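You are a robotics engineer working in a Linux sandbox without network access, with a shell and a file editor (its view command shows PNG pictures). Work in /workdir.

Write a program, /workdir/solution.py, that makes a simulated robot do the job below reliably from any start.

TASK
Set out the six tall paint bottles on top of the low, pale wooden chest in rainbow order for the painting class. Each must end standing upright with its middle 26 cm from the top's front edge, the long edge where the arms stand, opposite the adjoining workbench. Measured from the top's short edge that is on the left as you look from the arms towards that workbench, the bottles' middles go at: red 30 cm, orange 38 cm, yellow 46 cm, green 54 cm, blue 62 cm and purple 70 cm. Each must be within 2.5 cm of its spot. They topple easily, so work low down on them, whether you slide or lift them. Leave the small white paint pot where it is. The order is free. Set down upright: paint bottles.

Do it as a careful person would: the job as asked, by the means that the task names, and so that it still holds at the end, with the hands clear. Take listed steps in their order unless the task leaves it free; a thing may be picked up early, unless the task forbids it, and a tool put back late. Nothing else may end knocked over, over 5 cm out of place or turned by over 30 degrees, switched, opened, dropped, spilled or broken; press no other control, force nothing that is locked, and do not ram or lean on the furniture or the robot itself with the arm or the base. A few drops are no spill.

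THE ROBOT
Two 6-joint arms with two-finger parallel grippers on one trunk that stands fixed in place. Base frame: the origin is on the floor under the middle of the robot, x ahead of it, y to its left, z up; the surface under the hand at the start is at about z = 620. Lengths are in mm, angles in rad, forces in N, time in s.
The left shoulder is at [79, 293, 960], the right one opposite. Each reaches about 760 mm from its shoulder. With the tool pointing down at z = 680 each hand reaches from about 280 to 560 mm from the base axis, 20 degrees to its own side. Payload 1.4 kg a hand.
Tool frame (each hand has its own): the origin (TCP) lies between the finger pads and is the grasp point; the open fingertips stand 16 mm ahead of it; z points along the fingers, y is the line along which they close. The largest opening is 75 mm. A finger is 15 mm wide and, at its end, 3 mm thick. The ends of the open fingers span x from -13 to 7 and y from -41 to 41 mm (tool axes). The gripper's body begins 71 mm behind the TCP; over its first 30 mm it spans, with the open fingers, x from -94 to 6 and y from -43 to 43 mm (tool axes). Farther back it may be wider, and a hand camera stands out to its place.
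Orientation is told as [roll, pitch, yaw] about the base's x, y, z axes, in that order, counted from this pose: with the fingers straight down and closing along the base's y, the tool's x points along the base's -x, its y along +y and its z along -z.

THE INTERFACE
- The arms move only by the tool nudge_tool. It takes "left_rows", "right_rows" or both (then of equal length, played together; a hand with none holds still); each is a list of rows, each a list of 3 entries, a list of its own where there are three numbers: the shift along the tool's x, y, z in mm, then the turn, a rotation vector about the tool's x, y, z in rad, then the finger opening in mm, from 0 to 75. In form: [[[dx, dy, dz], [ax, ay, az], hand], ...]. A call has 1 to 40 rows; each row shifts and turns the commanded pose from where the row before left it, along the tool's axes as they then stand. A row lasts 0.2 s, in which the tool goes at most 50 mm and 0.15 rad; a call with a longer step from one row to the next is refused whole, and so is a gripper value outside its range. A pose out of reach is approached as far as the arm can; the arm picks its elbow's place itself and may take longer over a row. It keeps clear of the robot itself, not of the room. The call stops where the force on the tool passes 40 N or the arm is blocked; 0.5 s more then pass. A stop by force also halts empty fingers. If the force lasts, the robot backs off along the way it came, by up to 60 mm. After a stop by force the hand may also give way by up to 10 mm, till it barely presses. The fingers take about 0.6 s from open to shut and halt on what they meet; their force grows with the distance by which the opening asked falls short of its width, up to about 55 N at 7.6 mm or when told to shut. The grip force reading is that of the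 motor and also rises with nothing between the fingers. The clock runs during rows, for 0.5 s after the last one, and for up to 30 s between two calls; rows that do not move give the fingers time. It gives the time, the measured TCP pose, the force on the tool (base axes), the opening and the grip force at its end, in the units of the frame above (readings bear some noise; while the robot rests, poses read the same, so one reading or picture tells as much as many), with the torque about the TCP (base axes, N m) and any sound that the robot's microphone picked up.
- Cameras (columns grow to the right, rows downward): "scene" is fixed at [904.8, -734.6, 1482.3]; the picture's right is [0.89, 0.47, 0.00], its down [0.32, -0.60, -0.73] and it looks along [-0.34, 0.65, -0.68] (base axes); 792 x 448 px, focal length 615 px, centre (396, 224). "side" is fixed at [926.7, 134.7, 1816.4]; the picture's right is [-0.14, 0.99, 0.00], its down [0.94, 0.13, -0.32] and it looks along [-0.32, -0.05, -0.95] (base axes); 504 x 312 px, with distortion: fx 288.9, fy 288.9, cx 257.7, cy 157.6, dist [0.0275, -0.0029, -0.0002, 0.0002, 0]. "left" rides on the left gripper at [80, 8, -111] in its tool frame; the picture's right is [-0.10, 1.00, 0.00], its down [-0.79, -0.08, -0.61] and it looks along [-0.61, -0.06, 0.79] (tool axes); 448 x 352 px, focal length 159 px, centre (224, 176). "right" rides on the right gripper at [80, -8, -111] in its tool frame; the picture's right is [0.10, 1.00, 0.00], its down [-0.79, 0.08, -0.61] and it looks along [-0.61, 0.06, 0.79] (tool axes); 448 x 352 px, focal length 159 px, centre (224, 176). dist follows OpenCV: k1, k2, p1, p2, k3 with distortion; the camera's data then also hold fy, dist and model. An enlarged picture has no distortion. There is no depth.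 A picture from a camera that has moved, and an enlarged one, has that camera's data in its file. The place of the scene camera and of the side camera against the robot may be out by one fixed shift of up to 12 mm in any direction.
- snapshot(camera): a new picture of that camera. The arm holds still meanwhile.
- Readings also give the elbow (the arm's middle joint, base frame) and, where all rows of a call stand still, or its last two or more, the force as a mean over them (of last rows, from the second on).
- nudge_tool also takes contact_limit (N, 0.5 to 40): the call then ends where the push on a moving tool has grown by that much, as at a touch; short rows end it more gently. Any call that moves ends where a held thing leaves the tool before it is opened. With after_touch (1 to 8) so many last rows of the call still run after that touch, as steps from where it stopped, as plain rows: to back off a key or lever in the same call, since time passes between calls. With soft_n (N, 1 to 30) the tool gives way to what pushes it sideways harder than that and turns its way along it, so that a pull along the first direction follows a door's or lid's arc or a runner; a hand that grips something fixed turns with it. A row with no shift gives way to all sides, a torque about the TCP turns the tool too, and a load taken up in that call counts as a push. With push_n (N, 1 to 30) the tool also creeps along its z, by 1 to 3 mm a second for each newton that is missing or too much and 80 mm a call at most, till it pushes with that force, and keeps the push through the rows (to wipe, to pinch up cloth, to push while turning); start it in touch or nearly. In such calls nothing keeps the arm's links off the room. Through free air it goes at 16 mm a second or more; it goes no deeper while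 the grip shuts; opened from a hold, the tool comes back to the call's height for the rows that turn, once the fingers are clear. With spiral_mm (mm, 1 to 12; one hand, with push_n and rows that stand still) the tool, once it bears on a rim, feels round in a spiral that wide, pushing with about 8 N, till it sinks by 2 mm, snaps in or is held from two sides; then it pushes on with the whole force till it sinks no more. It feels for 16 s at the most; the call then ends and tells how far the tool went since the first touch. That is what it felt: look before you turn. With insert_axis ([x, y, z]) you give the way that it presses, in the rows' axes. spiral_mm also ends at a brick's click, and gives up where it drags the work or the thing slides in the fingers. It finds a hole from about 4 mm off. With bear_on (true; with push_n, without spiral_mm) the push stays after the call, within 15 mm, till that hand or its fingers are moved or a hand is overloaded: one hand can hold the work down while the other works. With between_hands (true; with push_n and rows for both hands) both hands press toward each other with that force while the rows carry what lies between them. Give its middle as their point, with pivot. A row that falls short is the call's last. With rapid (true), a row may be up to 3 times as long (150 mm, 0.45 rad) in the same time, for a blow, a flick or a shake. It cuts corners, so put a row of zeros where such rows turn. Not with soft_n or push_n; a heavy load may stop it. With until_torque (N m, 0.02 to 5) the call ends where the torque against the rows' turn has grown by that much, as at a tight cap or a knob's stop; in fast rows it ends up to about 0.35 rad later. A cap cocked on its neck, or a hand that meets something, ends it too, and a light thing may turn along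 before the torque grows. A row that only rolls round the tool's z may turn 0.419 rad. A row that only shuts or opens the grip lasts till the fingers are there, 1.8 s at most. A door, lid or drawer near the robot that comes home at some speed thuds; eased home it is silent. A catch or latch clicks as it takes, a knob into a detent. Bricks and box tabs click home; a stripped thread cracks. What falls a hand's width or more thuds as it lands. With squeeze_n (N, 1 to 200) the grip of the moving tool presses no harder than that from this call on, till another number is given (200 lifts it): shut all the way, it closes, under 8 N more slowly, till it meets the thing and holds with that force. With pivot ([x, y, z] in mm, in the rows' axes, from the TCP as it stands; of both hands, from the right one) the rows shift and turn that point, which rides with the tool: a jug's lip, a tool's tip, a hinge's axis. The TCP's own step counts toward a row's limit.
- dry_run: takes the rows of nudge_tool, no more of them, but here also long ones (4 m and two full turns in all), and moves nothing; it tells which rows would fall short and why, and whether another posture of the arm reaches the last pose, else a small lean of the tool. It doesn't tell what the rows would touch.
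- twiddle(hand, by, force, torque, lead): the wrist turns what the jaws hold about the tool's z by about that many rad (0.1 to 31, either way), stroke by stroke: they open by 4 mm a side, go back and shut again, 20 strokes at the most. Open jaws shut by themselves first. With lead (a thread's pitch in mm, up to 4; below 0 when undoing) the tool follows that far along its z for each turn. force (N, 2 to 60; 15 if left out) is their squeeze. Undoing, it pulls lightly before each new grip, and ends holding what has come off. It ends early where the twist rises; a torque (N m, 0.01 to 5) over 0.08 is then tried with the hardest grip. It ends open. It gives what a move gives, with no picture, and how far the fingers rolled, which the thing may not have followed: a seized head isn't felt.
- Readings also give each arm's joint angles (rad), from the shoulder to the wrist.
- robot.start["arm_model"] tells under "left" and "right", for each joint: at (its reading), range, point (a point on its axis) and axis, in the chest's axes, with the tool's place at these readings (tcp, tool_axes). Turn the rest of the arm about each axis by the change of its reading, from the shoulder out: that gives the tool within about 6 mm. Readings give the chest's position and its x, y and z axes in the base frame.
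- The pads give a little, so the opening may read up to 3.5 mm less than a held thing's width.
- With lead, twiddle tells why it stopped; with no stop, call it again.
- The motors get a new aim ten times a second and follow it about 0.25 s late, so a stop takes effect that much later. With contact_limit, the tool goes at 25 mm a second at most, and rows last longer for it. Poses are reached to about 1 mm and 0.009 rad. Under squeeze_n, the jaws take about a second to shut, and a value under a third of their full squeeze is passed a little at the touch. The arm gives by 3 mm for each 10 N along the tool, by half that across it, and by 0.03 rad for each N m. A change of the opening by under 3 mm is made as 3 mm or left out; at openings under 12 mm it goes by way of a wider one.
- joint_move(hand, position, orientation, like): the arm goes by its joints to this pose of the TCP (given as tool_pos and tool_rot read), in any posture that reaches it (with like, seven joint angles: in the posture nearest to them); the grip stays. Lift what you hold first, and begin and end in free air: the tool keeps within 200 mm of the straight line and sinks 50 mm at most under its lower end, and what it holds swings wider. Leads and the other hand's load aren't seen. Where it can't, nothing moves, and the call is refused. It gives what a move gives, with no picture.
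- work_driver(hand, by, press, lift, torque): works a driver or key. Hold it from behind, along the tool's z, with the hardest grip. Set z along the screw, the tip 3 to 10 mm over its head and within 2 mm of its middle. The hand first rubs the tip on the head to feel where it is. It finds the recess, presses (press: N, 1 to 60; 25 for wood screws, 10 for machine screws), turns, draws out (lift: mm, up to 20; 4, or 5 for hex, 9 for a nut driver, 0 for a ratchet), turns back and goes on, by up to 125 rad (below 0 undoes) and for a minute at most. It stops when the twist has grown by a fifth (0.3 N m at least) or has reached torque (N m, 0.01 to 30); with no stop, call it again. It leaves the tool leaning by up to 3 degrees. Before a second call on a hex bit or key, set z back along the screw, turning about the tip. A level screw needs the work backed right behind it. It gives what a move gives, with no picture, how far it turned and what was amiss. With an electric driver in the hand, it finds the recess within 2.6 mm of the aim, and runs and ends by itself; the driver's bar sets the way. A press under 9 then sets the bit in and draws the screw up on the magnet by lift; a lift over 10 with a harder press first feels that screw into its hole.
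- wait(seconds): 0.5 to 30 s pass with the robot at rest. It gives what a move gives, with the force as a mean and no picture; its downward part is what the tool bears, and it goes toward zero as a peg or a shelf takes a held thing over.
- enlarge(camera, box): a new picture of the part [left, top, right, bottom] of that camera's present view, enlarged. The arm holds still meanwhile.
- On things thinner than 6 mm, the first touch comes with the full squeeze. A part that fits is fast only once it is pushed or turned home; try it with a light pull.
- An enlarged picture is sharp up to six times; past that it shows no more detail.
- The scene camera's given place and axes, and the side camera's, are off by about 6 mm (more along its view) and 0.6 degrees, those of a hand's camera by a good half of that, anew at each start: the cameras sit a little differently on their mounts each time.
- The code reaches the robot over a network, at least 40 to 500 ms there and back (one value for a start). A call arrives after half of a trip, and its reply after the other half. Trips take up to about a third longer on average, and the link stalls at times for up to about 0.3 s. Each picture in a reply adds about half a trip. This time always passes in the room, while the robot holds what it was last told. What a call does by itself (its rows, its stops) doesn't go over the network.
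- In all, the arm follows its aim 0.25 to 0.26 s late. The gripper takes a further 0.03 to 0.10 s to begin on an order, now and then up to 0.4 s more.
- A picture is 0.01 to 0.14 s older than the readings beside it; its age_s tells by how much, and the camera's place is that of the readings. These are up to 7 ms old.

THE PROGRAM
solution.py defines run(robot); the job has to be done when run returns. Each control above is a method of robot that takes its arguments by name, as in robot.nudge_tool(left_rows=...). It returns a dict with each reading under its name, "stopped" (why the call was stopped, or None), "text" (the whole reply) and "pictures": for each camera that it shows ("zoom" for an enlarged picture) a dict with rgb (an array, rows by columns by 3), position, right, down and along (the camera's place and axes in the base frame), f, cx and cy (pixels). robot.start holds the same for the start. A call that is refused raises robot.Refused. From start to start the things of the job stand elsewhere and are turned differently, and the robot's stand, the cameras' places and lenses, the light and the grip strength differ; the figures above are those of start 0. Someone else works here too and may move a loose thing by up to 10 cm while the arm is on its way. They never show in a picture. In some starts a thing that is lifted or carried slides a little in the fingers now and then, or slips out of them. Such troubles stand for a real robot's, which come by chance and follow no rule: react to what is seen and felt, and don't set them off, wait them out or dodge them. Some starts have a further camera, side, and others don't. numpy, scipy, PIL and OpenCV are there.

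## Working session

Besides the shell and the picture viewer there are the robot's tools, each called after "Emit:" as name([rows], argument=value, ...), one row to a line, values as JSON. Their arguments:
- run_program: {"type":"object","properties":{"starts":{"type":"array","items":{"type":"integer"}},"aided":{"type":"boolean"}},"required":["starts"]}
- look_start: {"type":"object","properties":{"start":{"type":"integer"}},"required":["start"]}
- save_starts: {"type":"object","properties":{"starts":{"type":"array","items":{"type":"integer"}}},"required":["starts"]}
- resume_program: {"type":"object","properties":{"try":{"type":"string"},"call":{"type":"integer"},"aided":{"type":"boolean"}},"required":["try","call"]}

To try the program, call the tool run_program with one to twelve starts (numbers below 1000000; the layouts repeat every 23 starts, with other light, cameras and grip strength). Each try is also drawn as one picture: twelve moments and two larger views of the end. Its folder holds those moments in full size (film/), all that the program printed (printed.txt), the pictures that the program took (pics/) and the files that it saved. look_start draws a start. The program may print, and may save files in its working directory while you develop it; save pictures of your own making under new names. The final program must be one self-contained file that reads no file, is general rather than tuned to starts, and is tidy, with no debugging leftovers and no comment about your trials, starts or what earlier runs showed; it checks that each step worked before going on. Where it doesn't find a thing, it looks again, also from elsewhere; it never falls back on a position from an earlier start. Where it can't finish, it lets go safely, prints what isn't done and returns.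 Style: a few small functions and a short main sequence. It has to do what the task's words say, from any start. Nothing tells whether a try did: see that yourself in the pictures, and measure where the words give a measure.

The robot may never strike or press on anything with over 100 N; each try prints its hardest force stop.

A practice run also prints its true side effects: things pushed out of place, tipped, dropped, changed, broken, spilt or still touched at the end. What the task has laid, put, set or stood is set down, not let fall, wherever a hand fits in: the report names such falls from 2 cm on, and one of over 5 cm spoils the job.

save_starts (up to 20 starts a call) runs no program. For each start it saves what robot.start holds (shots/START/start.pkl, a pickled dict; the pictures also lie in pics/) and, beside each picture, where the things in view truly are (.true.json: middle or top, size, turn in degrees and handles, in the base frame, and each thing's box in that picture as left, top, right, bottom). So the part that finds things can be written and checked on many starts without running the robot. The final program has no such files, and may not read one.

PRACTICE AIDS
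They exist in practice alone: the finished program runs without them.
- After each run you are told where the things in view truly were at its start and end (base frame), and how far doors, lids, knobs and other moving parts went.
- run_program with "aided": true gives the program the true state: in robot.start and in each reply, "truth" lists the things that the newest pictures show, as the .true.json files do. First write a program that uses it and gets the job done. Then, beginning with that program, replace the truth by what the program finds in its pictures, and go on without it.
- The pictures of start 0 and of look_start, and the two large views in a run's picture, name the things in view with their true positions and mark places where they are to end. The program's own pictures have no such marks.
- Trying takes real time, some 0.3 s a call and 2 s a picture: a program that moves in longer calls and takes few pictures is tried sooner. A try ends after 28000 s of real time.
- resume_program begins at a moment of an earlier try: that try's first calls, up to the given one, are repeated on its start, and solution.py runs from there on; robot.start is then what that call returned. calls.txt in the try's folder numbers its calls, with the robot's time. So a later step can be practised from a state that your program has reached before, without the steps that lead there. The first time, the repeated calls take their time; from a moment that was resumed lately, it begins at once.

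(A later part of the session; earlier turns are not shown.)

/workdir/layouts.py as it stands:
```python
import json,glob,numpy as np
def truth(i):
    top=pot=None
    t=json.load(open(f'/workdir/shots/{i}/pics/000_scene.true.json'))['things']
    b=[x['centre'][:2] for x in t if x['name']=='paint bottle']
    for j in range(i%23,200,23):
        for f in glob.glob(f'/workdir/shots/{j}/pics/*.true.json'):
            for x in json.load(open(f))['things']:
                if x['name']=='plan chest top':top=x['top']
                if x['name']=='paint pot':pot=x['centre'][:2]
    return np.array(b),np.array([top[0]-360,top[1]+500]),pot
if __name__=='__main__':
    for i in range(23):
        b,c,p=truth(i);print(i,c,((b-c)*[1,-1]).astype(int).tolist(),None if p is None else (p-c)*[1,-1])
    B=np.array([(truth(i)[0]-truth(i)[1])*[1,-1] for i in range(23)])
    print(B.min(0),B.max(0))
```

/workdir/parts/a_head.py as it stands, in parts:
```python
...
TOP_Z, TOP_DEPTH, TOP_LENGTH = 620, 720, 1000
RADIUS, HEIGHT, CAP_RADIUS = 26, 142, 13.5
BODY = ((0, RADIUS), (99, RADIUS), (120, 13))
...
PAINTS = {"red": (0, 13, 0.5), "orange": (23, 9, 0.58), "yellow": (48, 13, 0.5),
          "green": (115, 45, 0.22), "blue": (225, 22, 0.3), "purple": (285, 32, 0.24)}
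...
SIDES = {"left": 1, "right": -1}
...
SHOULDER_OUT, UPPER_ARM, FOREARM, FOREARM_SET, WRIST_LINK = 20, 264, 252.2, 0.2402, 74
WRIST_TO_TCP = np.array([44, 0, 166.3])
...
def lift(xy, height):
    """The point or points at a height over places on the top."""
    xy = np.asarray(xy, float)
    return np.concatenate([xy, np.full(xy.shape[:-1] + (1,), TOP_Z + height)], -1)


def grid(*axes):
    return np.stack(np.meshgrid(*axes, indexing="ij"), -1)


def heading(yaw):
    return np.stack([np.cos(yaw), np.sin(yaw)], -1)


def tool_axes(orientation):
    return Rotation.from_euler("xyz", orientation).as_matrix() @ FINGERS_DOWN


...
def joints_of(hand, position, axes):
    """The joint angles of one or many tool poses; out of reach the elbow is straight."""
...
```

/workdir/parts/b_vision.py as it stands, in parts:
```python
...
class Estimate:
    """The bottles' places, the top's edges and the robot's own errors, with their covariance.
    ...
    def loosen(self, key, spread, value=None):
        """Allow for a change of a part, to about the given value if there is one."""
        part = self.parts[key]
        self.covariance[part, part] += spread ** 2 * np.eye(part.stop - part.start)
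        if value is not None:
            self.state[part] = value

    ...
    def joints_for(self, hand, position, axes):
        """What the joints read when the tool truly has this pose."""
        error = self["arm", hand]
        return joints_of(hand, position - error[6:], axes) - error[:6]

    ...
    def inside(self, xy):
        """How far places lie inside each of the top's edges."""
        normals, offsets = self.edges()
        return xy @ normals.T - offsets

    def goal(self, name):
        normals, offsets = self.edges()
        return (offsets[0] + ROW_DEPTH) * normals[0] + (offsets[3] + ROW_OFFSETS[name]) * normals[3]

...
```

```bash
cd /workdir && ls parts && tail -30 parts/b_vision.py && cat evalvis.py | head -30 && python3 -c "import scipy,cv2,numpy,sys;print(scipy.__version__,cv2.__version__,numpy.__version__,sys.version)"; cat runs/006_start23/solution.py | tail -70
```

```text
a_head.py
b_vision.py
old_b_vision.txt
        sightings = [(view, name, pixel, 0.5 + 1.5 * view.scale(known[name])) for view in views for name in PAINTS
                     if (pixel := sight(view, name, known[name], search)) is not None]
        rims = [(view, *trace_rim(view, known, search / 3)) for view in views if with_rim]
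        x, information = robust_fit(errors, x, max(1, search / 25))
        misses = np.linalg.norm(errors(x)[:2 * len(sightings)].reshape(-1, 2), axis=1)
    known.covariance = root @ np.linalg.solve(information, root.T)
    agreeing = [name for (_, name, _, _), miss in zip(sightings, misses) if miss < 4]
    return {name: agreeing.count(name) for name in PAINTS}


RIM_DOUBT = 1.2


def find_top(views):
    """The top's middle and yaw, from the rectangle in a plan view that is wood just inside its edges."""
    step = 4
    places = grid(np.arange(-700, 700, step), np.arange(-800, 800, step))
    size = np.array([TOP_DEPTH, TOP_LENGTH]) // step
    inner, outer = (np.pad(np.ones(size + 2 * rim, np.float32), 5 - rim) for rim in (-5, 5))
    top = np.pad(np.ones(size, np.float32), 5)
    template = (top - inner) / (top - inner).sum() - (outer - top) / (outer - top).sum()
    fits = []
    for yaw in np.radians(np.arange(-15, 15.1, 1)):
        turned = (600, 0) + places @ heading(np.array([yaw, yaw + np.pi / 2]))
        layers = np.ma.masked_invalid([view.sample(view.wood, lift(turned, 0), np.nan) for view in views])
        match = cv2.matchTemplate((layers ** 2).mean(0).filled(0.5).astype(np.float32), template, cv2.TM_CCORR)
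        fits.append((match.max(), *turned[tuple(np.unravel_index(match.argmax(), match.shape) + size // 2 + 5)], yaw))
    score, *top = max(fits)
    print(round(score*100), np.array(top), end=' ')
    return top
from vis import *
import pickle,sys,time,glob
from layouts import truth
import kin
np.set_printoptions(precision=1,suppress=True,linewidth=200)
st=pickle.load(open('shots/0/start.pkl','rb'))
def reply(n,c):
    r={'pictures':{n:c}}
    if n in SIDES:
        c0=st['pictures'][n];R=kin.rot(st[n+'_tool_rot']);A=np.array([c0['right'],c0['down'],c0['along']]);t=(np.array(c0['position'])-st[n+'_tool_pos'])@R
        R=Rotation.from_matrix(np.array([c['right'],c['down'],c['along']]).T@A@R).as_matrix()
        r[n+'_tool_pos']=np.array(c['position'])-R@t;r[n+'_tool_rot']=kin.rpy(R)
    return r
DQ=np.load('dq.npy');KEYS=[(i,h) for i in [0,1,2,3,5,8,10,13,14,16,21,22] for h in SIDES]
def calibrate(k,V):
    for n in PAINTS:k.loosen(n,0,likeliest(vote(V,n)))
    absorb(k,V,(100,50,20),False)
    k.loosen('top',0,find_top([v for v in V if v.camera in SIDES]))
    return absorb(k,V,(20,10,10))
if __name__=='__main__':
  for f in sorted(glob.glob(sys.argv[1])):
    i=int(f.split('start')[1].split('/')[0])
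    shots,_=pickle.load(open(f,'rb'));b,co,pot=truth(i%23)
    t=time.time();k=Estimate()
    V=[View(n,reply(n,c),k) for tag,n,c in shots if tag!='end' and n not in sys.argv[2:]];t1=time.time()
    seen=calibrate(k,V);t2=time.time()
    E=np.array([k[n] for n in PAINTS])-b;G=np.array([k.goal(n)-(co+[260,-o]) for n,o in ROW_OFFSETS.items()]);m=E.mean(0)
    T=[]
    for h,s in SIDES.items():
        e=DQ[KEYS.index((i,h))];k2=Estimate();k2.state[k2.parts['arm',h]]=np.r_[e[6:12]*[-s,1,1,1,s,-s],e[14:17]];d=[]
1.16.1 4.12.0 2.3.5 3.13.15 (main, Aug  5 2026, 12:25:43) [GCC 15.3.0]
def rpy(R): return Rot.from_matrix(R@R0).as_euler('xyz')
def fk(m,q,chest=np.array([0,0,960.])):
    R=np.eye(3);t=np.zeros(3);pts=[]
    for i in range(7):
        a=np.array(m['axis'][i]);p=np.array(m['point'][i])
        pts.append(R@p+t+chest)
        if not a.any(): continue
        Ri=Rot.from_rotvec(a/np.linalg.norm(a)*(q[i]-m['at'][i])).as_matrix()
        t=t+R@(p-Ri@p);R=R@Ri
    return R@np.array(m['tcp'])+t+chest,R@np.array(m['tool_axes']).T,np.array(pts)

SIDE={'left':1,'right':-1}
def ik(hand,p,R):
    """returns joints (n,6), reach slack"""
    p=np.asarray(p,float);x,y,z=R[...,:,0],R[...,:,1],R[...,:,2]
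    W=p-44*x-166.3*z-np.array([60,300*SIDE[hand],960.])
    az=np.arctan2(W[...,1],W[...,0]);c,s=np.cos(az),np.sin(az)
    fw=lambda v:v[...,0]*c+v[...,1]*s
    lat=lambda v:-v[...,0]*s+v[...,1]*c
    dip=np.arctan2(-z[...,2],fw(z))
    swing=np.arcsin(np.clip(lat(z),-1,1))
    roll=np.arctan2(-(x[...,2]*np.cos(dip)+fw(x)*np.sin(dip))*0+ (fw(y)*np.sin(dip)+y[...,2]*np.cos(dip)),-(fw(x)*np.sin(dip)+x[...,2]*np.cos(dip)))
    r=fw(W)-20-74*np.cos(dip);h=W[...,2]+74*np.sin(dip)
    d=np.hypot(r,h);L1,L2=264,252.2
    a=np.arccos(np.clip((L1**2+d**2-L2**2)/(2*L1*d),-1,1))
    b=np.arccos(np.clip((L1**2+L2**2-d**2)/(2*L1*L2),-1,1))
    q2=np.pi/2-np.arctan2(h,r)-a
    q4=np.pi-b+0.2402
    q5=dip-(q2+q4-np.pi/2)
    return np.stack([-SIDE[hand]*az,q2,q4,q5,np.pi/2+SIDE[hand]*swing,-SIDE[hand]*roll],-1),L1+L2-d
import pickle
np.set_printoptions(precision=1,suppress=True)
def run(robot):
    h='left';S={'r':robot.start};shots=[]
    def show(tag,r):
        p=np.array(r[h+'_tool_pos']);R=rot(r[h+'_tool_rot'])
        print(tag,r['t'],'err',p-S['p'],1000*Rot.from_matrix(R@S['R'].T).as_rotvec(),'F',r[h+'_contact_force'],'w',r[h+'_grip_width'],r[h+'_grip_force'],(r['stopped'] or '')[:30])
    def go(tag,p,pitch,yaw,w,step=20,rest=0,**kw):
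        p0=S['p'];Ra=S['R'];Rb=rot([0,np.radians(pitch),np.radians(yaw)])
        rv=Rot.from_matrix(Ra.T@Rb).as_rotvec();n=int(max(1,np.ceil(np.linalg.norm(p-p0)/step),np.ceil(np.linalg.norm(rv)/.06)))
        rows=[[((Ra@Rot.from_rotvec(rv*i/n).as_matrix()).T@(p-p0)/n).tolist(),(rv/n).tolist(),w] for i in range(n)]+[[[0,0,0],[0,0,0],w]]*rest
        S['p'],S['R']=p,Rb
        S['r']=robot.nudge_tool(**{h+'_rows':rows},**kw);show(tag,S['r'])
    def snap(tag,c=h):
        r=robot.snapshot(camera=c);shots.append((tag,r['pictures'][c],r.get('truth')))
        if r.get('truth'):
            T=r['truth'];T=T['things'] if isinstance(T,dict) else T
            for t in T:
                if t['name']=='paint bottle' and np.hypot(*(np.array(t['centre'])-S['p'])[:2])<40:print('     bottle',t['centre'],t['tilt'],t['foot_top_z'],'rel cmd',np.array(t['centre'])-S['p'],'rel tcp',np.array(t['centre'])-S['r'][h+'_tool_pos'])
    def wait(tag):
        S['r']=robot.wait(seconds=1);show(tag,S['r'])
    robot.joint_move(hand='right',position=[300,-430,980],orientation=[0,-.5,.7])
    for b,yaw,g,yaw2,sq in [([390,242],-60,[500,80],-45,20),([670,234],-10,[500,180],-60,40)]:
        D=lambda yaw:np.array([np.cos(np.radians(yaw)),np.sin(np.radians(yaw)),0]);b=np.array([*b,620.])-4*D(yaw)
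        S['p'],S['R']=b+[0,0,260],rot([0,np.radians(-63),np.radians(yaw)])
        S['r']=robot.joint_move(hand=h,position=S['p'].tolist(),orientation=rpy(S['R']).tolist());show('jm',S['r']);wait('w');wait('w')
        print(robot.dry_run(left_rows=[[[0,0,10],[0,0,0],75],[[0,0,400],[0,0,0],75]])['text'])
        go('hover',b+[0,0,190],-63,yaw,75);wait('w');snap('hover')
        go('mid',b+[0,0,130],-63,yaw,75);snap('mid')
        go('low',b+[0,0,50],-63,yaw,75,contact_limit=8);snap('low');wait('w')
        S['r']=robot.nudge_tool(left_rows=[[[0,0,0],[0,0,0],0]]*2,squeeze_n=sq);show('shut',S['r']);snap('shut')
        go('lift',b+[0,0,60],-63,yaw,0,step=4);snap('lift');wait('w');wait('w');snap('lift2')
        g=np.array([*g,620.])-4*D(yaw2)
        go('carry',(g+b)/2+[0,0,60],-63,(yaw+yaw2)/2,0,step=12);snap('carry')
        go('carry',g+[0,0,60],-63,yaw2,0,step=12);snap('carry');wait('w');wait('w')
        go('down',g+[0,0,50],-63,yaw2,0,step=3);snap('down');wait('w')
        S['r']=robot.nudge_tool(left_rows=[[[0,0,0],[0,0,0],64]]*2);show('open',S['r']);snap('open');wait('w')
        go('up',g+[0,0,120],-63,yaw2,64);snap('up')
        go('up',g+[0,0,260],-63,yaw2,75);snap('up')
    pickle.dump(shots,open('shots.pkl','wb'))
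```

```bash
cd /workdir
cut -c1-170 runs/006_start23/printed.txt
```

```text
jm 3.0 err [ 0.7  0.6 -2.6] [4.4 9.5 5.6] F [3.5, 1.5, -2.4] w 74.9 0.1 
w 4.8 err [ 0.9  0.6 -1.6] [5.8 7.1 6. ] F [3.0, 1.3, -0.6] w 74.9 0.1 
w 6.5 err [ 0.9  0.6 -1.6] [5.8 7.1 6. ] F [2.6, 1.6, -1.1] w 74.9 0.1 
every row is in reach
hover 8.2 err [2.  0.7 1.5] [ 5.8 -3.  -0.1] F [1.3, 0.5, 5.0] w 74.9 0.0 
w 9.9 err [2.2 1.1 1.2] [ 6.2 -3.8  1.7] F [0.2, 0.4, 2.0] w 74.9 0.0 
     bottle [390.0, 242.0, 691.0] 0 [620.0, 762.0] rel cmd [   2.    -3.5 -119. ] rel tcp [  -0.2   -4.6 -120.2]
mid 11.6 err [-1.1  1.  -1.1] [3.4 7.3 3.3] F [-1.9, -1.7, 2.7] w 74.9 0.0 
     bottle [390.0, 242.0, 691.0] 0 [620.0, 762.0] rel cmd [  2.   -3.5 -59. ] rel tcp [  3.1  -4.5 -57.9]
low 15.9 err [0.6 1.6 0.6] [4.4 3.6 1.4] F [-0.4, -0.1, 2.8] w 74.9 0.0 
     bottle [390.0, 242.0, 691.0] 0 [620.0, 762.0] rel cmd [ 2.  -3.5 21. ] rel tcp [ 1.4 -5.1 20.4]
w 17.9 err [0.7 1.6 0.6] [4.4 3.6 1.4] F [-1.0, -0.2, 2.8] w 74.9 0.0 
shut 20.8 err [ 0.3  0.9 -0.2] [-0.9  4.7  1.3] F [0.2, 0.5, 2.4] w 50.2 16.5 
     bottle [391.0, 242.0, 691.0] 1 [620.0, 763.0] rel cmd [ 3.  -3.5 21. ] rel tcp [ 2.7 -4.4 21.2]
lift 23.0 err [-6.9  0.5 -8. ] [ 4.8 35.1  6.9] F [0.7, -0.2, 0.1] w 49.2 16.3 
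     bottle [383.0, 242.0, 692.0] 2 [620.0, 764.0] rel cmd [-5.  -3.5 12. ] rel tcp [ 1.9 -4.  20. ]
w 25.0 err [-6.9  0.5 -8. ] [ 4.8 35.1  6.9] F [1.1, 0.4, -0.9] w 49.2 16.2 
w 26.8 err [-6.9  0.5 -8. ] [ 4.8 35.1  6.9] F [-0.4, 0.6, -0.3] w 49.2 16.0 
     bottle [383.0, 242.0, 692.0] 2 [620.0, 764.0] rel cmd [-5.  -3.5 12. ] rel tcp [ 1.9 -4.  20. ]
carry 29.6 err [-10.3   3.   -8.8] [12.6 48.7  5.7] F [-0.2, 0.4, 1.2] w 49.2 16.2 
     bottle [435.0, 165.0, 692.0] 2 [620.0, 764.0] rel cmd [-7.6  0.9 12. ] rel tcp [ 2.7 -2.1 20.8]
carry 33.0 err [-8.7  4.7 -8.5] [13.3 35.3  1.1] F [-1.7, 1.5, 1.6] w 49.2 16.0 
     bottle [491.0, 87.0, 692.0] 2 [620.0, 764.0] rel cmd [-6.2  4.2 12. ] rel tcp [ 2.5 -0.5 20.5]
w 35.1 err [-8.7  4.7 -8.5] [13.3 35.3  1.1] F [-1.5, 2.1, 0.8] w 49.2 16.7 
w 36.8 err [-8.7  4.7 -8.5] [13.3 35.3  1.1] F [-2.0, 2.0, 2.2] w 49.2 16.2 
down 38.3 err [-3.   1.3  1. ] [ 1.2 13.6  2.5] F [-2.5, 1.4, 3.9] w 49.2 16.0 
     bottle [496.0, 84.0, 692.0] 2 [620.0, 764.0] rel cmd [-1.2  1.2 22. ] rel tcp [ 1.8 -0.1 21. ]
w 40.4 err [-3.   1.3  1. ] [ 1.2 13.6  2.5] F [-1.9, 1.1, 4.3] w 49.2 16.6 
open 41.7 err [-1.   0.8  1.8] [-1.3  9.1  0.2] F [-1.1, 1.7, 3.3] w 64.0 0.0 
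     bottle [499.0, 87.0, 691.0] 0 [620.0, 762.0] rel cmd [ 1.8  4.2 21. ] rel tcp [ 2.8  3.4 19.2]
w 43.7 err [-1.   0.8  1.8] [-1.3  9.1  0.2] F [-2.1, 1.0, 3.9] w 64.0 0.0 
up 45.3 err [ 1.2  0.7 -3.9] [-3.3  1.2  1.2] F [2.4, -1.1, -3.1] w 64.0 0.0 
     bottle [499.0, 87.0, 691.0] 0 [620.0, 762.0] rel cmd [  1.8   4.2 -49. ] rel tcp [  0.6   3.5 -45.1]
up 47.7 err [-2.5  2.7 -7.9] [ 0.4 11.6  2.3] F [1.4, 0.7, -3.5] w 74.9 0.1 
     bottle [499.0, 87.0, 691.0] 0 [620.0, 762.0] rel cmd [   1.8    4.2 -189. ] rel tcp [   4.3    1.5 -181.1]
jm 49.4 err [-1.4 -0.4  4.3] [ 0.7 -8.7 -6. ] F [-9.4, 0.5, 1.8] w 74.9 0.1 
w 51.1 err [-1.   0.6  4.2] [ 1.6 -8.9 -4.2] F [-6.1, 0.6, 0.5] w 74.9 0.0 
w 52.8 err [-1.   0.6  4.2] [ 1.6 -8.9 -4.2] F [-5.9, 1.4, 0.1] w 74.9 0.0 
left hand would fall short: row 2 (row 2: the arm is stretched; short by 275.0 mm and 0.0 rad; no clear posture reaches the last pose from here)
hover 54.6 err [1.8 1.5 7.6] [ 1.6 -8.9 -2.2] F [1.0, -0.9, 2.0] w 74.9 0.1 
w 56.3 err [1.8 1.5 7.7] [ 1.6 -8.9 -2.2] F [0.7, 0.4, 2.1] w 74.9 0.1 
     bottle [670.0, 234.0, 691.0] 0 [620.0, 762.0] rel cmd [   3.9   -0.7 -119. ] rel tcp [   2.1   -2.2 -126.7]
mid 58.0 err [-1.4  1.6  1.5] [ 2.7  7.2 -2.8] F [-6.2, 0.9, 3.1] w 74.9 0.0 
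     bottle [670.0, 234.0, 691.0] 0 [620.0, 762.0] rel cmd [  3.9  -0.7 -59. ] rel tcp [  5.3  -2.3 -60.5]
low 62.2 err [-1.3  1.5  2.7] [ 2.8  5.1 -1.9] F [-4.9, 0.3, 4.8] w 74.9 0.1 
     bottle [670.0, 234.0, 691.0] 0 [620.0, 762.0] rel cmd [ 3.9 -0.7 21. ] rel tcp [ 5.2 -2.2 18.3]
w 64.3 err [-1.3  1.7  2.9] [ 2.8  5.1 -1.9] F [-3.7, -0.3, 3.3] w 74.9 0.0 
shut 66.2 err [0.2 0.8 4.5] [-1.2  0.8 -2.1] F [-2.3, -0.4, 2.8] w 49.8 35.3 
     bottle [670.0, 234.0, 691.0] 0 [620.0, 762.0] rel cmd [ 3.9 -0.7 21. ] rel tcp [ 3.7 -1.5 16.5]
lift 67.9 err [ 0.3  0.5 -4.7] [-2.  -1.1 -3. ] F [6.0, -0.4, -3.0] w 49.5 35.1 
     bottle [670.0, 234.0, 691.0] 1 [620.0, 763.0] rel cmd [ 3.9 -0.7 11. ] rel tcp [ 3.6 -1.2 15.7]
w 69.9 err [ 0.3  0.5 -4.7] [-2.  -1.1 -3. ] F [4.0, -0.7, -3.1] w 49.5 35.0 
w 71.7 err [ 0.3  0.5 -4.7] [-2.  -1.1 -3. ] F [4.2, -1.4, -3.6] w 49.5 34.5 
     bottle [670.0, 234.0, 691.0] 1 [620.0, 763.0] rel cmd [ 3.9 -0.7 11. ] rel tcp [ 3.6 -1.2 15.7]
carry 74.3 err [ 0.7  0.8 -4.5] [-0.8  1.2 12.2] F [4.0, -0.2, -4.7] w 49.5 33.9 
     bottle [586.0, 205.0, 692.0] 1 [620.0, 763.0] rel cmd [ 4.  -4.1 12. ] rel tcp [ 3.3 -4.9 16.5]
carry 77.1 err [ 0.7  1.8 -3.7] [ 6.6  1.7 17.8] F [3.2, 0.3, -1.2] w 49.5 34.4 
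     bottle [501.0, 178.0, 692.0] 2 [620.0, 764.0] rel cmd [ 3.  -5.5 12. ] rel tcp [ 2.3 -7.3 15.7]
w 79.3 err [ 0.2  1.4 -3.6] [ 4.9  0.7 15.8] F [2.4, -0.9, -3.1] w 49.5 34.0 
w 81.0 err [ 0.2  1.4 -3.6] [ 4.9  0.7 15.8] F [2.9, -1.3, -3.7] w 49.5 34.0 
down 82.5 err [0.1 0.3 5.6] [-0.8 -1.5 11. ] F [-2.3, 0.6, 5.0] w 49.5 33.8 
     bottle [502.0, 178.0, 692.0] 2 [620.0, 764.0] rel cmd [ 4.  -5.5 22. ] rel tcp [ 3.9 -5.8 16.4]
w 84.6 err [0.2 0.3 5.6] [-0.8 -1.5 11. ] F [-2.3, 0.6, 4.7] w 49.5 33.8 
open 85.9 err [2.  0.4 6.8] [-1.6 -8.2  8.7] F [-3.3, -0.5, 3.9] w 64.4 0.1 
     bottle [505.0, 180.0, 691.0] 0 [620.0, 762.0] rel cmd [ 7.  -3.5 21. ] rel tcp [ 5.  -3.9 14.2]
w 88.0 err [2.  0.4 6.8] [-1.6 -8.2  8.7] F [-2.2, 1.3, 4.8] w 64.4 0.0 
up 89.5 err [ 1.5  1.  -4.2] [0.7 2.  9.5] F [4.7, -0.6, -4.7] w 64.4 0.1 
     bottle [505.0, 180.0, 691.0] 0 [620.0, 762.0] rel cmd [  7.   -3.5 -49. ] rel tcp [  5.5  -4.5 -44.8]
up 92.0 err [-2.3  0.7 -5.6] [ 3.4 14.9  4.9] F [0.0, 0.1, -3.0] w 74.9 0.1 
     bottle [505.0, 180.0, 691.0] 0 [620.0, 762.0] rel cmd [   7.    -3.5 -189. ] rel tcp [   9.3   -4.2 -183.4]
```

```bash
cd /workdir && cat > parts/c_plan.py <<'E'


# ---------------------------------------------------------------- planning

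# A grip: the fingers' pitch, the TCP's height, how far the bottle's axis is ahead of it, and a cost.
# The second kind reaches farther.
Grip = namedtuple("Grip", "hand pitch height ahead cost")
GRIPS = [Grip(hand, *kind) for kind in ((-1.08, 54, 4, 0), (-1.18, 65, 9, 1.5)) for hand in SIDES]
# How much room a move leaves: the gap to other things, the opening before the grip, and a cost.
Room = namedtuple("Room", "gap opening cost")
ROOMS = (Room(12, 75, 0), Room(8, 73, 0.15), Room(5, 68, 0.6), Room(2, 64, 2))
Move = namedtuple("Move", "name start end others grip room")
RELEASE_OPENING = 63
LOOK_HEIGHT, TRAVEL_HEIGHT = 200, 260

# The hand as boxes in tool axes; a finger's y counts from its pad.
FINGER = (((-16, 8), (0, 6), (6, 16)), ((-33, 8), (0, 11), (-10, 6)), ((-52, 8), (0, 16), (-28, -10)),
          ((-72, 8), (0, 20), (-40, -28)), ((-94, 8), (0, 24), (-66, -40)))
PALM = (((-94, 8), (0, 45), (-101, -60)), ((-80, -8), (0, 36), (-205, -90)), ((-10, 102), (0, 26), (-136, -96)))
SPAN = 320
STEP = 10
CELLS = grid(np.arange(250, 820, STEP), np.arange(-560, 561, STEP)).astype(float)
YAWS = np.radians(np.arange(-135, 136, 7.5))


def grip_pose(grip, xy, yaw, height=None):
    """The tool's pose or poses for a bottle at xy, at the grip's height unless another is given."""
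    (cos, sin), level = np.moveaxis(heading(yaw)[..., None], -2, 0), tool_axes([0, grip.pitch, 0])
    axes = np.stack([cos * level[0] - sin * level[1], sin * level[0] + cos * level[1], 0 * cos + level[2]], -2)
    return lift(xy - grip.ahead * heading(yaw), grip.height if height is None else height), axes


def within_reach(known, hand, position, axes):
    """Whether the arm takes these poses short of its joints' limits and clear of the robot's beam."""
    azimuth, shoulder, bend, pitch, swing, roll = np.moveaxis(known.joints_for(hand, position, axes), -1, 0)
    stretched = joints_of(hand, position - known["arm", hand][6:], axes)[..., 2] < 0.1
    wrist_x = (position - axes @ WRIST_TO_TCP)[..., 0]
    link_x = WRIST_LINK * np.sin(shoulder + bend + FOREARM_SET + pitch) * np.cos(azimuth)
    return (~stretched & (bend > 0.2) & (bend < 2.7) & (shoulder < 2) & (abs(pitch) < 1.43) & (abs(swing) < 1.35)
            & (abs(roll) < 1.95) & (np.minimum(wrist_x, wrist_x - link_x) > 205))


@lru_cache(None)
def footprint(grip, opening):
    """The gap between the hand and another bottle, by that bottle's place ahead and left of the held one."""
    def points(boxes):
        return np.concatenate([grid(*[np.linspace(a, b, int(b - a) // 4 + 2) for a, b in box]).reshape(-1, 3)
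                               for box in boxes])

    half = np.concatenate([points(FINGER) + (0, opening / 2, 0), points(PALM)])
    position, axes = grip_pose(grip, np.zeros(2), 0.0)
    hand = position + np.concatenate([half, half * (1, -1, 1)]) @ axes.T - (0, 0, TOP_Z)
    taken = cv2.circle(np.zeros((2 * SPAN, 2 * SPAN), np.uint8), (SPAN, SPAN), 2 * RADIUS, 1, -1)
    for x, y, z in hand[hand[:, 2] < HEIGHT + 12]:
        cv2.circle(taken, (round(y + SPAN), round(x + SPAN)), round(np.interp(z - 6, *zip(*BODY))), 1, -1)
    return ndimage.distance_transform_edt(taken == 0).clip(0, 100).astype(np.uint8)


def gap(grip, opening, xy, yaw, others):
    """The least gap between the hand, at a bottle at xy, and the other things."""
    cos, sin = np.cos(yaw), np.sin(yaw)
    gaps = []
    for x, y in (np.moveaxis(np.subtract(other, xy), -1, 0) for other in others):
        ahead, left = ((SPAN + 0.5 + way).astype(int).clip(0, 2 * SPAN - 1)
                       for way in (cos * x + sin * y, cos * y - sin * x))
        gaps.append(footprint(grip, opening)[ahead, left])
    return np.min(gaps, axis=0)


def cells_round(xy):
    return tuple(slice(max(first, 0), first + 2) for first in ((xy - CELLS[0, 0]) // STEP).astype(int))


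class Planner:
    """Finds an order of slides, and their ways, through the space of a bottle's place and the hand's yaw."""

    def __init__(self, known):
        self.known = known
        for method in ("reach", "yaws_at", "gaps", "regions"):
            setattr(self, method, lru_cache(400)(getattr(self, method)))

    def reach(self, grip):
        on_top = self.known.inside(CELLS).min(-1) > RADIUS
        return on_top[..., None] & within_reach(self.known, grip.hand, *grip_pose(grip, CELLS[:, :, None], YAWS))

    def yaws_at(self, grip, xy):
        """The yaws in which the hand can come down on a place."""
        return np.all([within_reach(self.known, grip.hand, *grip_pose(grip, np.array(xy), YAWS, height))
                       for height in (grip.height, 120, LOOK_HEIGHT, TRAVEL_HEIGHT)], axis=0)

    def gaps(self, grip, other):
        return gap(grip, 2 * RADIUS, CELLS[:, :, None], YAWS, [other]) * self.reach(grip)

    def least_gaps(self, grip, others):
        return np.min([self.gaps(grip, other) for other in others], axis=0)

    def regions(self, grip, others, least):
        return ndimage.label(self.least_gaps(grip, others) >= least, np.ones((3, 3, 3)), np.uint16)[0]

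    def end_gaps(self, move):
        """For the move's start and end, the gap that each yaw leaves round the open hand."""
        return [self.yaws_at(move.grip, xy) * gap(move.grip, opening, np.array(xy), YAWS, move.others)
                for xy, opening in ((move.start, move.room.opening), (move.end, RELEASE_OPENING))]

    def possible(self, move):
        start_yaws, end_yaws = (gaps >= move.room.gap for gaps in self.end_gaps(move))
        if not (start_yaws.any() and end_yaws.any()):
            return False
        regions = self.regions(move.grip, move.others, move.room.gap)
        shared = np.intersect1d(regions[cells_round(move.start)][..., start_yaws],
                                regions[cells_round(move.end)][..., end_yaws])
        return shared.any()

    def parking_spots(self, taken):
        """A few roomy places, well apart, where a bottle that is in the way can wait."""
        usable = np.any([self.reach(grip).sum(-1) > 6 for grip in GRIPS if not grip.cost], axis=0)
        cells = CELLS[usable & (self.known.inside(CELLS).min(-1) > 70)]
        spots = []
        for _ in range(12):
            room = np.linalg.norm(cells[:, None] - np.array(taken + spots), axis=2).min(1)
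            spots.append(tuple(cells[room.argmax()]))
        return spots

    def plan(self, waiting):
        """The cheapest moves that bring the waiting bottles to their spots, or as many of them as can be."""
        known = self.known
        places = {name: tuple(known[name]) for name in PAINTS}
        goals = {name: tuple(known.goal(name)) if name in waiting else places[name] for name in PAINTS}
        pot = [tuple(known.pot)]
        spots = self.parking_spots([*places.values(), *goals.values(), *pot])
        ticket = itertools.count()
        queue, seen, best = [(0, 0, 0, places, [])], set(), (len(waiting), 0, [])
        while queue and len(seen) < 600:
            _, _, cost, places, moves = heapq.heappop(queue)
            if tuple(places.values()) in seen or (moves and not self.possible(moves[-1])):
                continue
            seen.add(tuple(places.values()))
            left = sum(places[name] != goals[name] for name in PAINTS)
            best = min(best, (left, cost, moves), key=lambda entry: entry[:2])
            if not left:
                break
            for name, start in places.items():
                others = tuple(xy for other, xy in places.items() if other != name) + tuple(pot)
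                for end in {goals[name], *(spots if start not in spots else ())} - {start}:
                    after = {**places, name: end}
                    to_go = left + (start == goals[name]) - (end == goals[name])
                    for grip, room in itertools.product(GRIPS, ROOMS):
                        if self.yaws_at(grip, start).any() and self.yaws_at(grip, end).any():
                            total = cost + 1 + grip.cost + room.cost + 0.3 * (end != goals[name])
                            heapq.heappush(queue, (total + 1.25 * to_go, next(ticket), total, after,
                                                   moves + [Move(name, start, end, others, grip, room)]))
        self.seen = len(seen)
        return best[2]

    def way(self, move, start_yaw=None):
        """Rows of x, y and yaw that keep well clear of the other things; None if there is no way."""
        gaps = self.least_gaps(move.grip, move.others)
        free = gaps >= move.room.gap
        cells = np.argwhere(free)
        number = np.pad(np.where(free, np.cumsum(free).reshape(free.shape), 0), 1)
        toll = np.append(0, 1 + (25 / gaps[free]) ** 2 + ~ndimage.binary_erosion(self.reach(move.grip))[free])
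        links = []
        for step in np.argwhere(np.ones((3, 3, 3)))[14:]:
            target = number[tuple((cells + step).T)]
            source = np.flatnonzero(target) + 1
            length = np.linalg.norm((step - 1) * (1, 1, 1.5))
            links.append((length * (toll[source] + toll[target[source - 1]]) / 2, source, target[source - 1]))
        ends = []
        for xy, end_gaps in zip((move.start, move.end), self.end_gaps(move)):
            ids = number[1:-1, 1:-1, 1:-1][cells_round(xy)]
            usable = (ids > 0) & (end_gaps >= move.room.gap)
            if start_yaw is not None and not ends:
                usable &= np.isclose(YAWS, start_yaw)
            ends.append((ids[usable], np.broadcast_to(1 + 600 / np.clip(end_gaps, 1, 30), ids.shape)[usable]))
        (firsts, first_tolls), (lasts, last_tolls) = ends
        weights, sources, targets = map(np.concatenate, zip(*links, (first_tolls + 1e4, 0 * firsts, firsts)))
        graph = sparse.csr_matrix((weights, (sources, targets)), (len(toll), len(toll)))
        costs, before = dijkstra(graph, directed=False, indices=0, return_predecessors=True)
        if not np.isfinite(costs[lasts]).any():
            return None
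        chain = [lasts[(costs[lasts] + last_tolls).argmin()]]
        while before[chain[0]]:
            chain.insert(0, before[chain[0]])
        i, j, k = cells[np.array(chain) - 1].T
        rough = np.c_[CELLS[i, j], YAWS[k]]
        return self.smooth(move, np.vstack([(*move.start, rough[0, 2]), rough[1:-1], (*move.end, rough[-1, 2])]))

    def smooth(self, move, rough):
        def quality(way):
            reached = within_reach(self.known, move.grip.hand, *grip_pose(move.grip, way[:, :2], way[:, 2]))
            return reached.mean() * min(gap(move.grip, 2 * RADIUS, way[:, :2], way[:, 2], move.others).min(), 25)

        padded = np.pad(rough, ((20, 20), (0, 0)), "reflect", reflect_type="odd")
        ways = [ndimage.gaussian_filter1d(padded, width, axis=0)[20:-20] for width in (4, 2.5, 1.5, 0.8)]
        return max(ways, key=quality)
E
cat parts/a_head.py parts/b_vision.py parts/c_plan.py > vis.py
cat > evalplan.py <<'E'
from vis import *
import sys,time
from layouts import truth
np.set_printoptions(precision=1,suppress=True,linewidth=200)
def world(i,rng=None,arm=None):
    b,co,pot=truth(i);k=Estimate();b=b.astype(float)
    if rng is not None:
        for _ in range(100):
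            j=rng.integers(6);a=rng.uniform(0,7);p=b[j]+rng.uniform(40,100)*heading(a)
            if np.linalg.norm(np.delete(b,j,0)-p,axis=1).min()>75 and p[0]>co[0]+35 and co[1]-960<p[1]<co[1]-40 and min(np.hypot(*(p-[60,300*s])) for s in(1,-1))<704:b[j]=p;break
    for n,p in zip(PAINTS,b):k.loosen(n,0,p)
    k.loosen('top',0,[co[0]+360,co[1]-500,0]);k.pot=np.array(pot or (780,0.))
    if arm is not None:
        DQ=np.load('dq.npy')
        for m,(h,s) in enumerate(SIDES.items()):e=DQ[(2*arm+m)%24];k.state[k.parts['arm',h]]=np.r_[e[6:12]*[-s,1,1,1,s,-s],e[14:17]]
    return k
if __name__=='__main__':
  seed=int(sys.argv[1])
  for i in (map(int,sys.argv[2:]) if sys.argv[2:] else range(23)):
    k=world(i,np.random.default_rng(seed*100+i) if seed>1 else None,i+seed if seed else None);t=time.time();P=Planner(k);M=P.plan(list(PAINTS));t1=time.time()
    out=[]
    for m in M:
        w=P.way(m);g=gap(m.grip,52,w[:,:2],w[:,2],m.others).min()
        out.append(f"{m.name[0]}{m.grip.hand[0].upper()}{'!' if m.grip.cost else ''}{m.room.gap}/{g}{'P' if np.linalg.norm(m.end-k.goal(m.name))>1 else ''}({len(w)})")
    done=sum(np.linalg.norm([m.end for m in M if m.name==n][-1]-k.goal(n))<1 for n in {m.name for m in M})
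    print(i,'OK' if done==6 else 'FAIL',*out,P.seen,round(t1-t,1),round(time.time()-t1,1),flush=True)
E
timeout 550 python3 evalplan.py 0
```

```text
0 OK rL12/29(33) oL12/26(17) yL12/18(29) gL12/15(18) bR12/28(12) pR5/16(22) 8 1.9 0.1
1 OK yL12/35(35) gR12/24(37) bR12/28(7) pR12/27(55) oL12/28(14) rL12/28(16) 46 0.6 0.1
2 OK rL12/35(39) oR12/28(17) yL12/18(9) gR12/28(23) bR12/28(33) pR12/28(7) 7 0.4 0.1
3 OK rL12/22(56) oL12/18(27) yR12/19(81) gR12/19(54) bR12/26(14) pR8/19(25) 7 0.3 0.2
4 OK rL5/13(12) oL12/25(13) yL12/18(39) gR12/26(19) bR12/28(16) pR12/28(16) 42 0.7 0.1
5 OK rL12/31(35) oR12/19(19) yL12/15(13) gR12/28(19) bR12/28(24) pR12/28(9) 7 0.4 0.1
6 OK rL12/18(11) oL12/18(12) yL12/15(41) gR12/28(19) bR12/28(19) pR12/26(29) 7 0.4 0.1
7 OK rL12/39(19) oL12/21(18) yL12/18(25) gR12/28(11) bR12/28(16) pR12/28(14) 7 0.4 0.1
8 OK rL12/37(18) oL12/18(40) yL12/18(42) gR12/28(23) bR12/28(13) pR12/22(34) 7 0.3 0.1
9 OK rL12/29(16) oL12/16(19) yR12/19(53) gR12/21(7) bR12/28(13) pR12/28(24) 7 0.4 0.1
10 OK pL12/44(28) bL12/15(12) gL12/27(10) yL12/28(34) oL12/28(24) rL12/28(13) 57 0.8 0.2
11 OK rL12/22(29) oL12/26(6) yL12/21(25) gL12/15(20) bR12/26(29) pR12/28(8) 7 0.4 0.2
12 OK rL12/33(8) gL12/58(8) bR12/28(21) pR12/27(48) oL12/18(34) yL2/9(29) 132 2.2 0.1
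13 OK yL12/100(11) oL12/28(17) rL12/28(30) gR12/26(15) bR12/28(13) pR12/28(20) 19 0.4 0.1
14 OK bL12/43(8) pR12/19(39) gL12/28(10) yL12/28(31) oL12/28(16) rL12/28(23) 63 0.9 0.1
15 OK yL12/22(31) oL12/28(16) rL12/28(14) gR12/15(8) bR12/26(8) pR12/24(10) 31 0.6 0.1
16 OK rL12/35(32) oL12/23(23) yL12/21(13) gL12/15(22) bR12/28(26) pR12/28(18) 7 0.4 0.1
17 OK yL12/30(40) gR12/25(12) bR12/28(18) pR12/24(35) oL8/8(21) rL12/28(7) 39 0.6 0.2
18 OK rL12/28(25) oL8/21(11) yL12/21(19) gL12/15(19) bR12/27(19) pR12/28(6) 33 0.6 0.1
19 OK rL12/23(34) yL12/45(9) gR12/21(12) bR12/28(8) pR12/26(23) oL2/9(54) 92 0.9 0.1
20 OK rL12/74(10) oL12/21(28) yL12/18(23) gR12/28(8) bR12/28(15) pR12/26(31) 7 0.3 0.1
21 OK oL12/32(21) rL12/28(46) yL12/18(10) gR12/28(13) bR12/28(22) pR12/28(20) 21 0.5 0.1
22 OK rL12/31(49) oR12/28(21) yL12/15(10) gR12/28(25) bR12/28(26) pR12/28(15) 7 0.3 0.1
```

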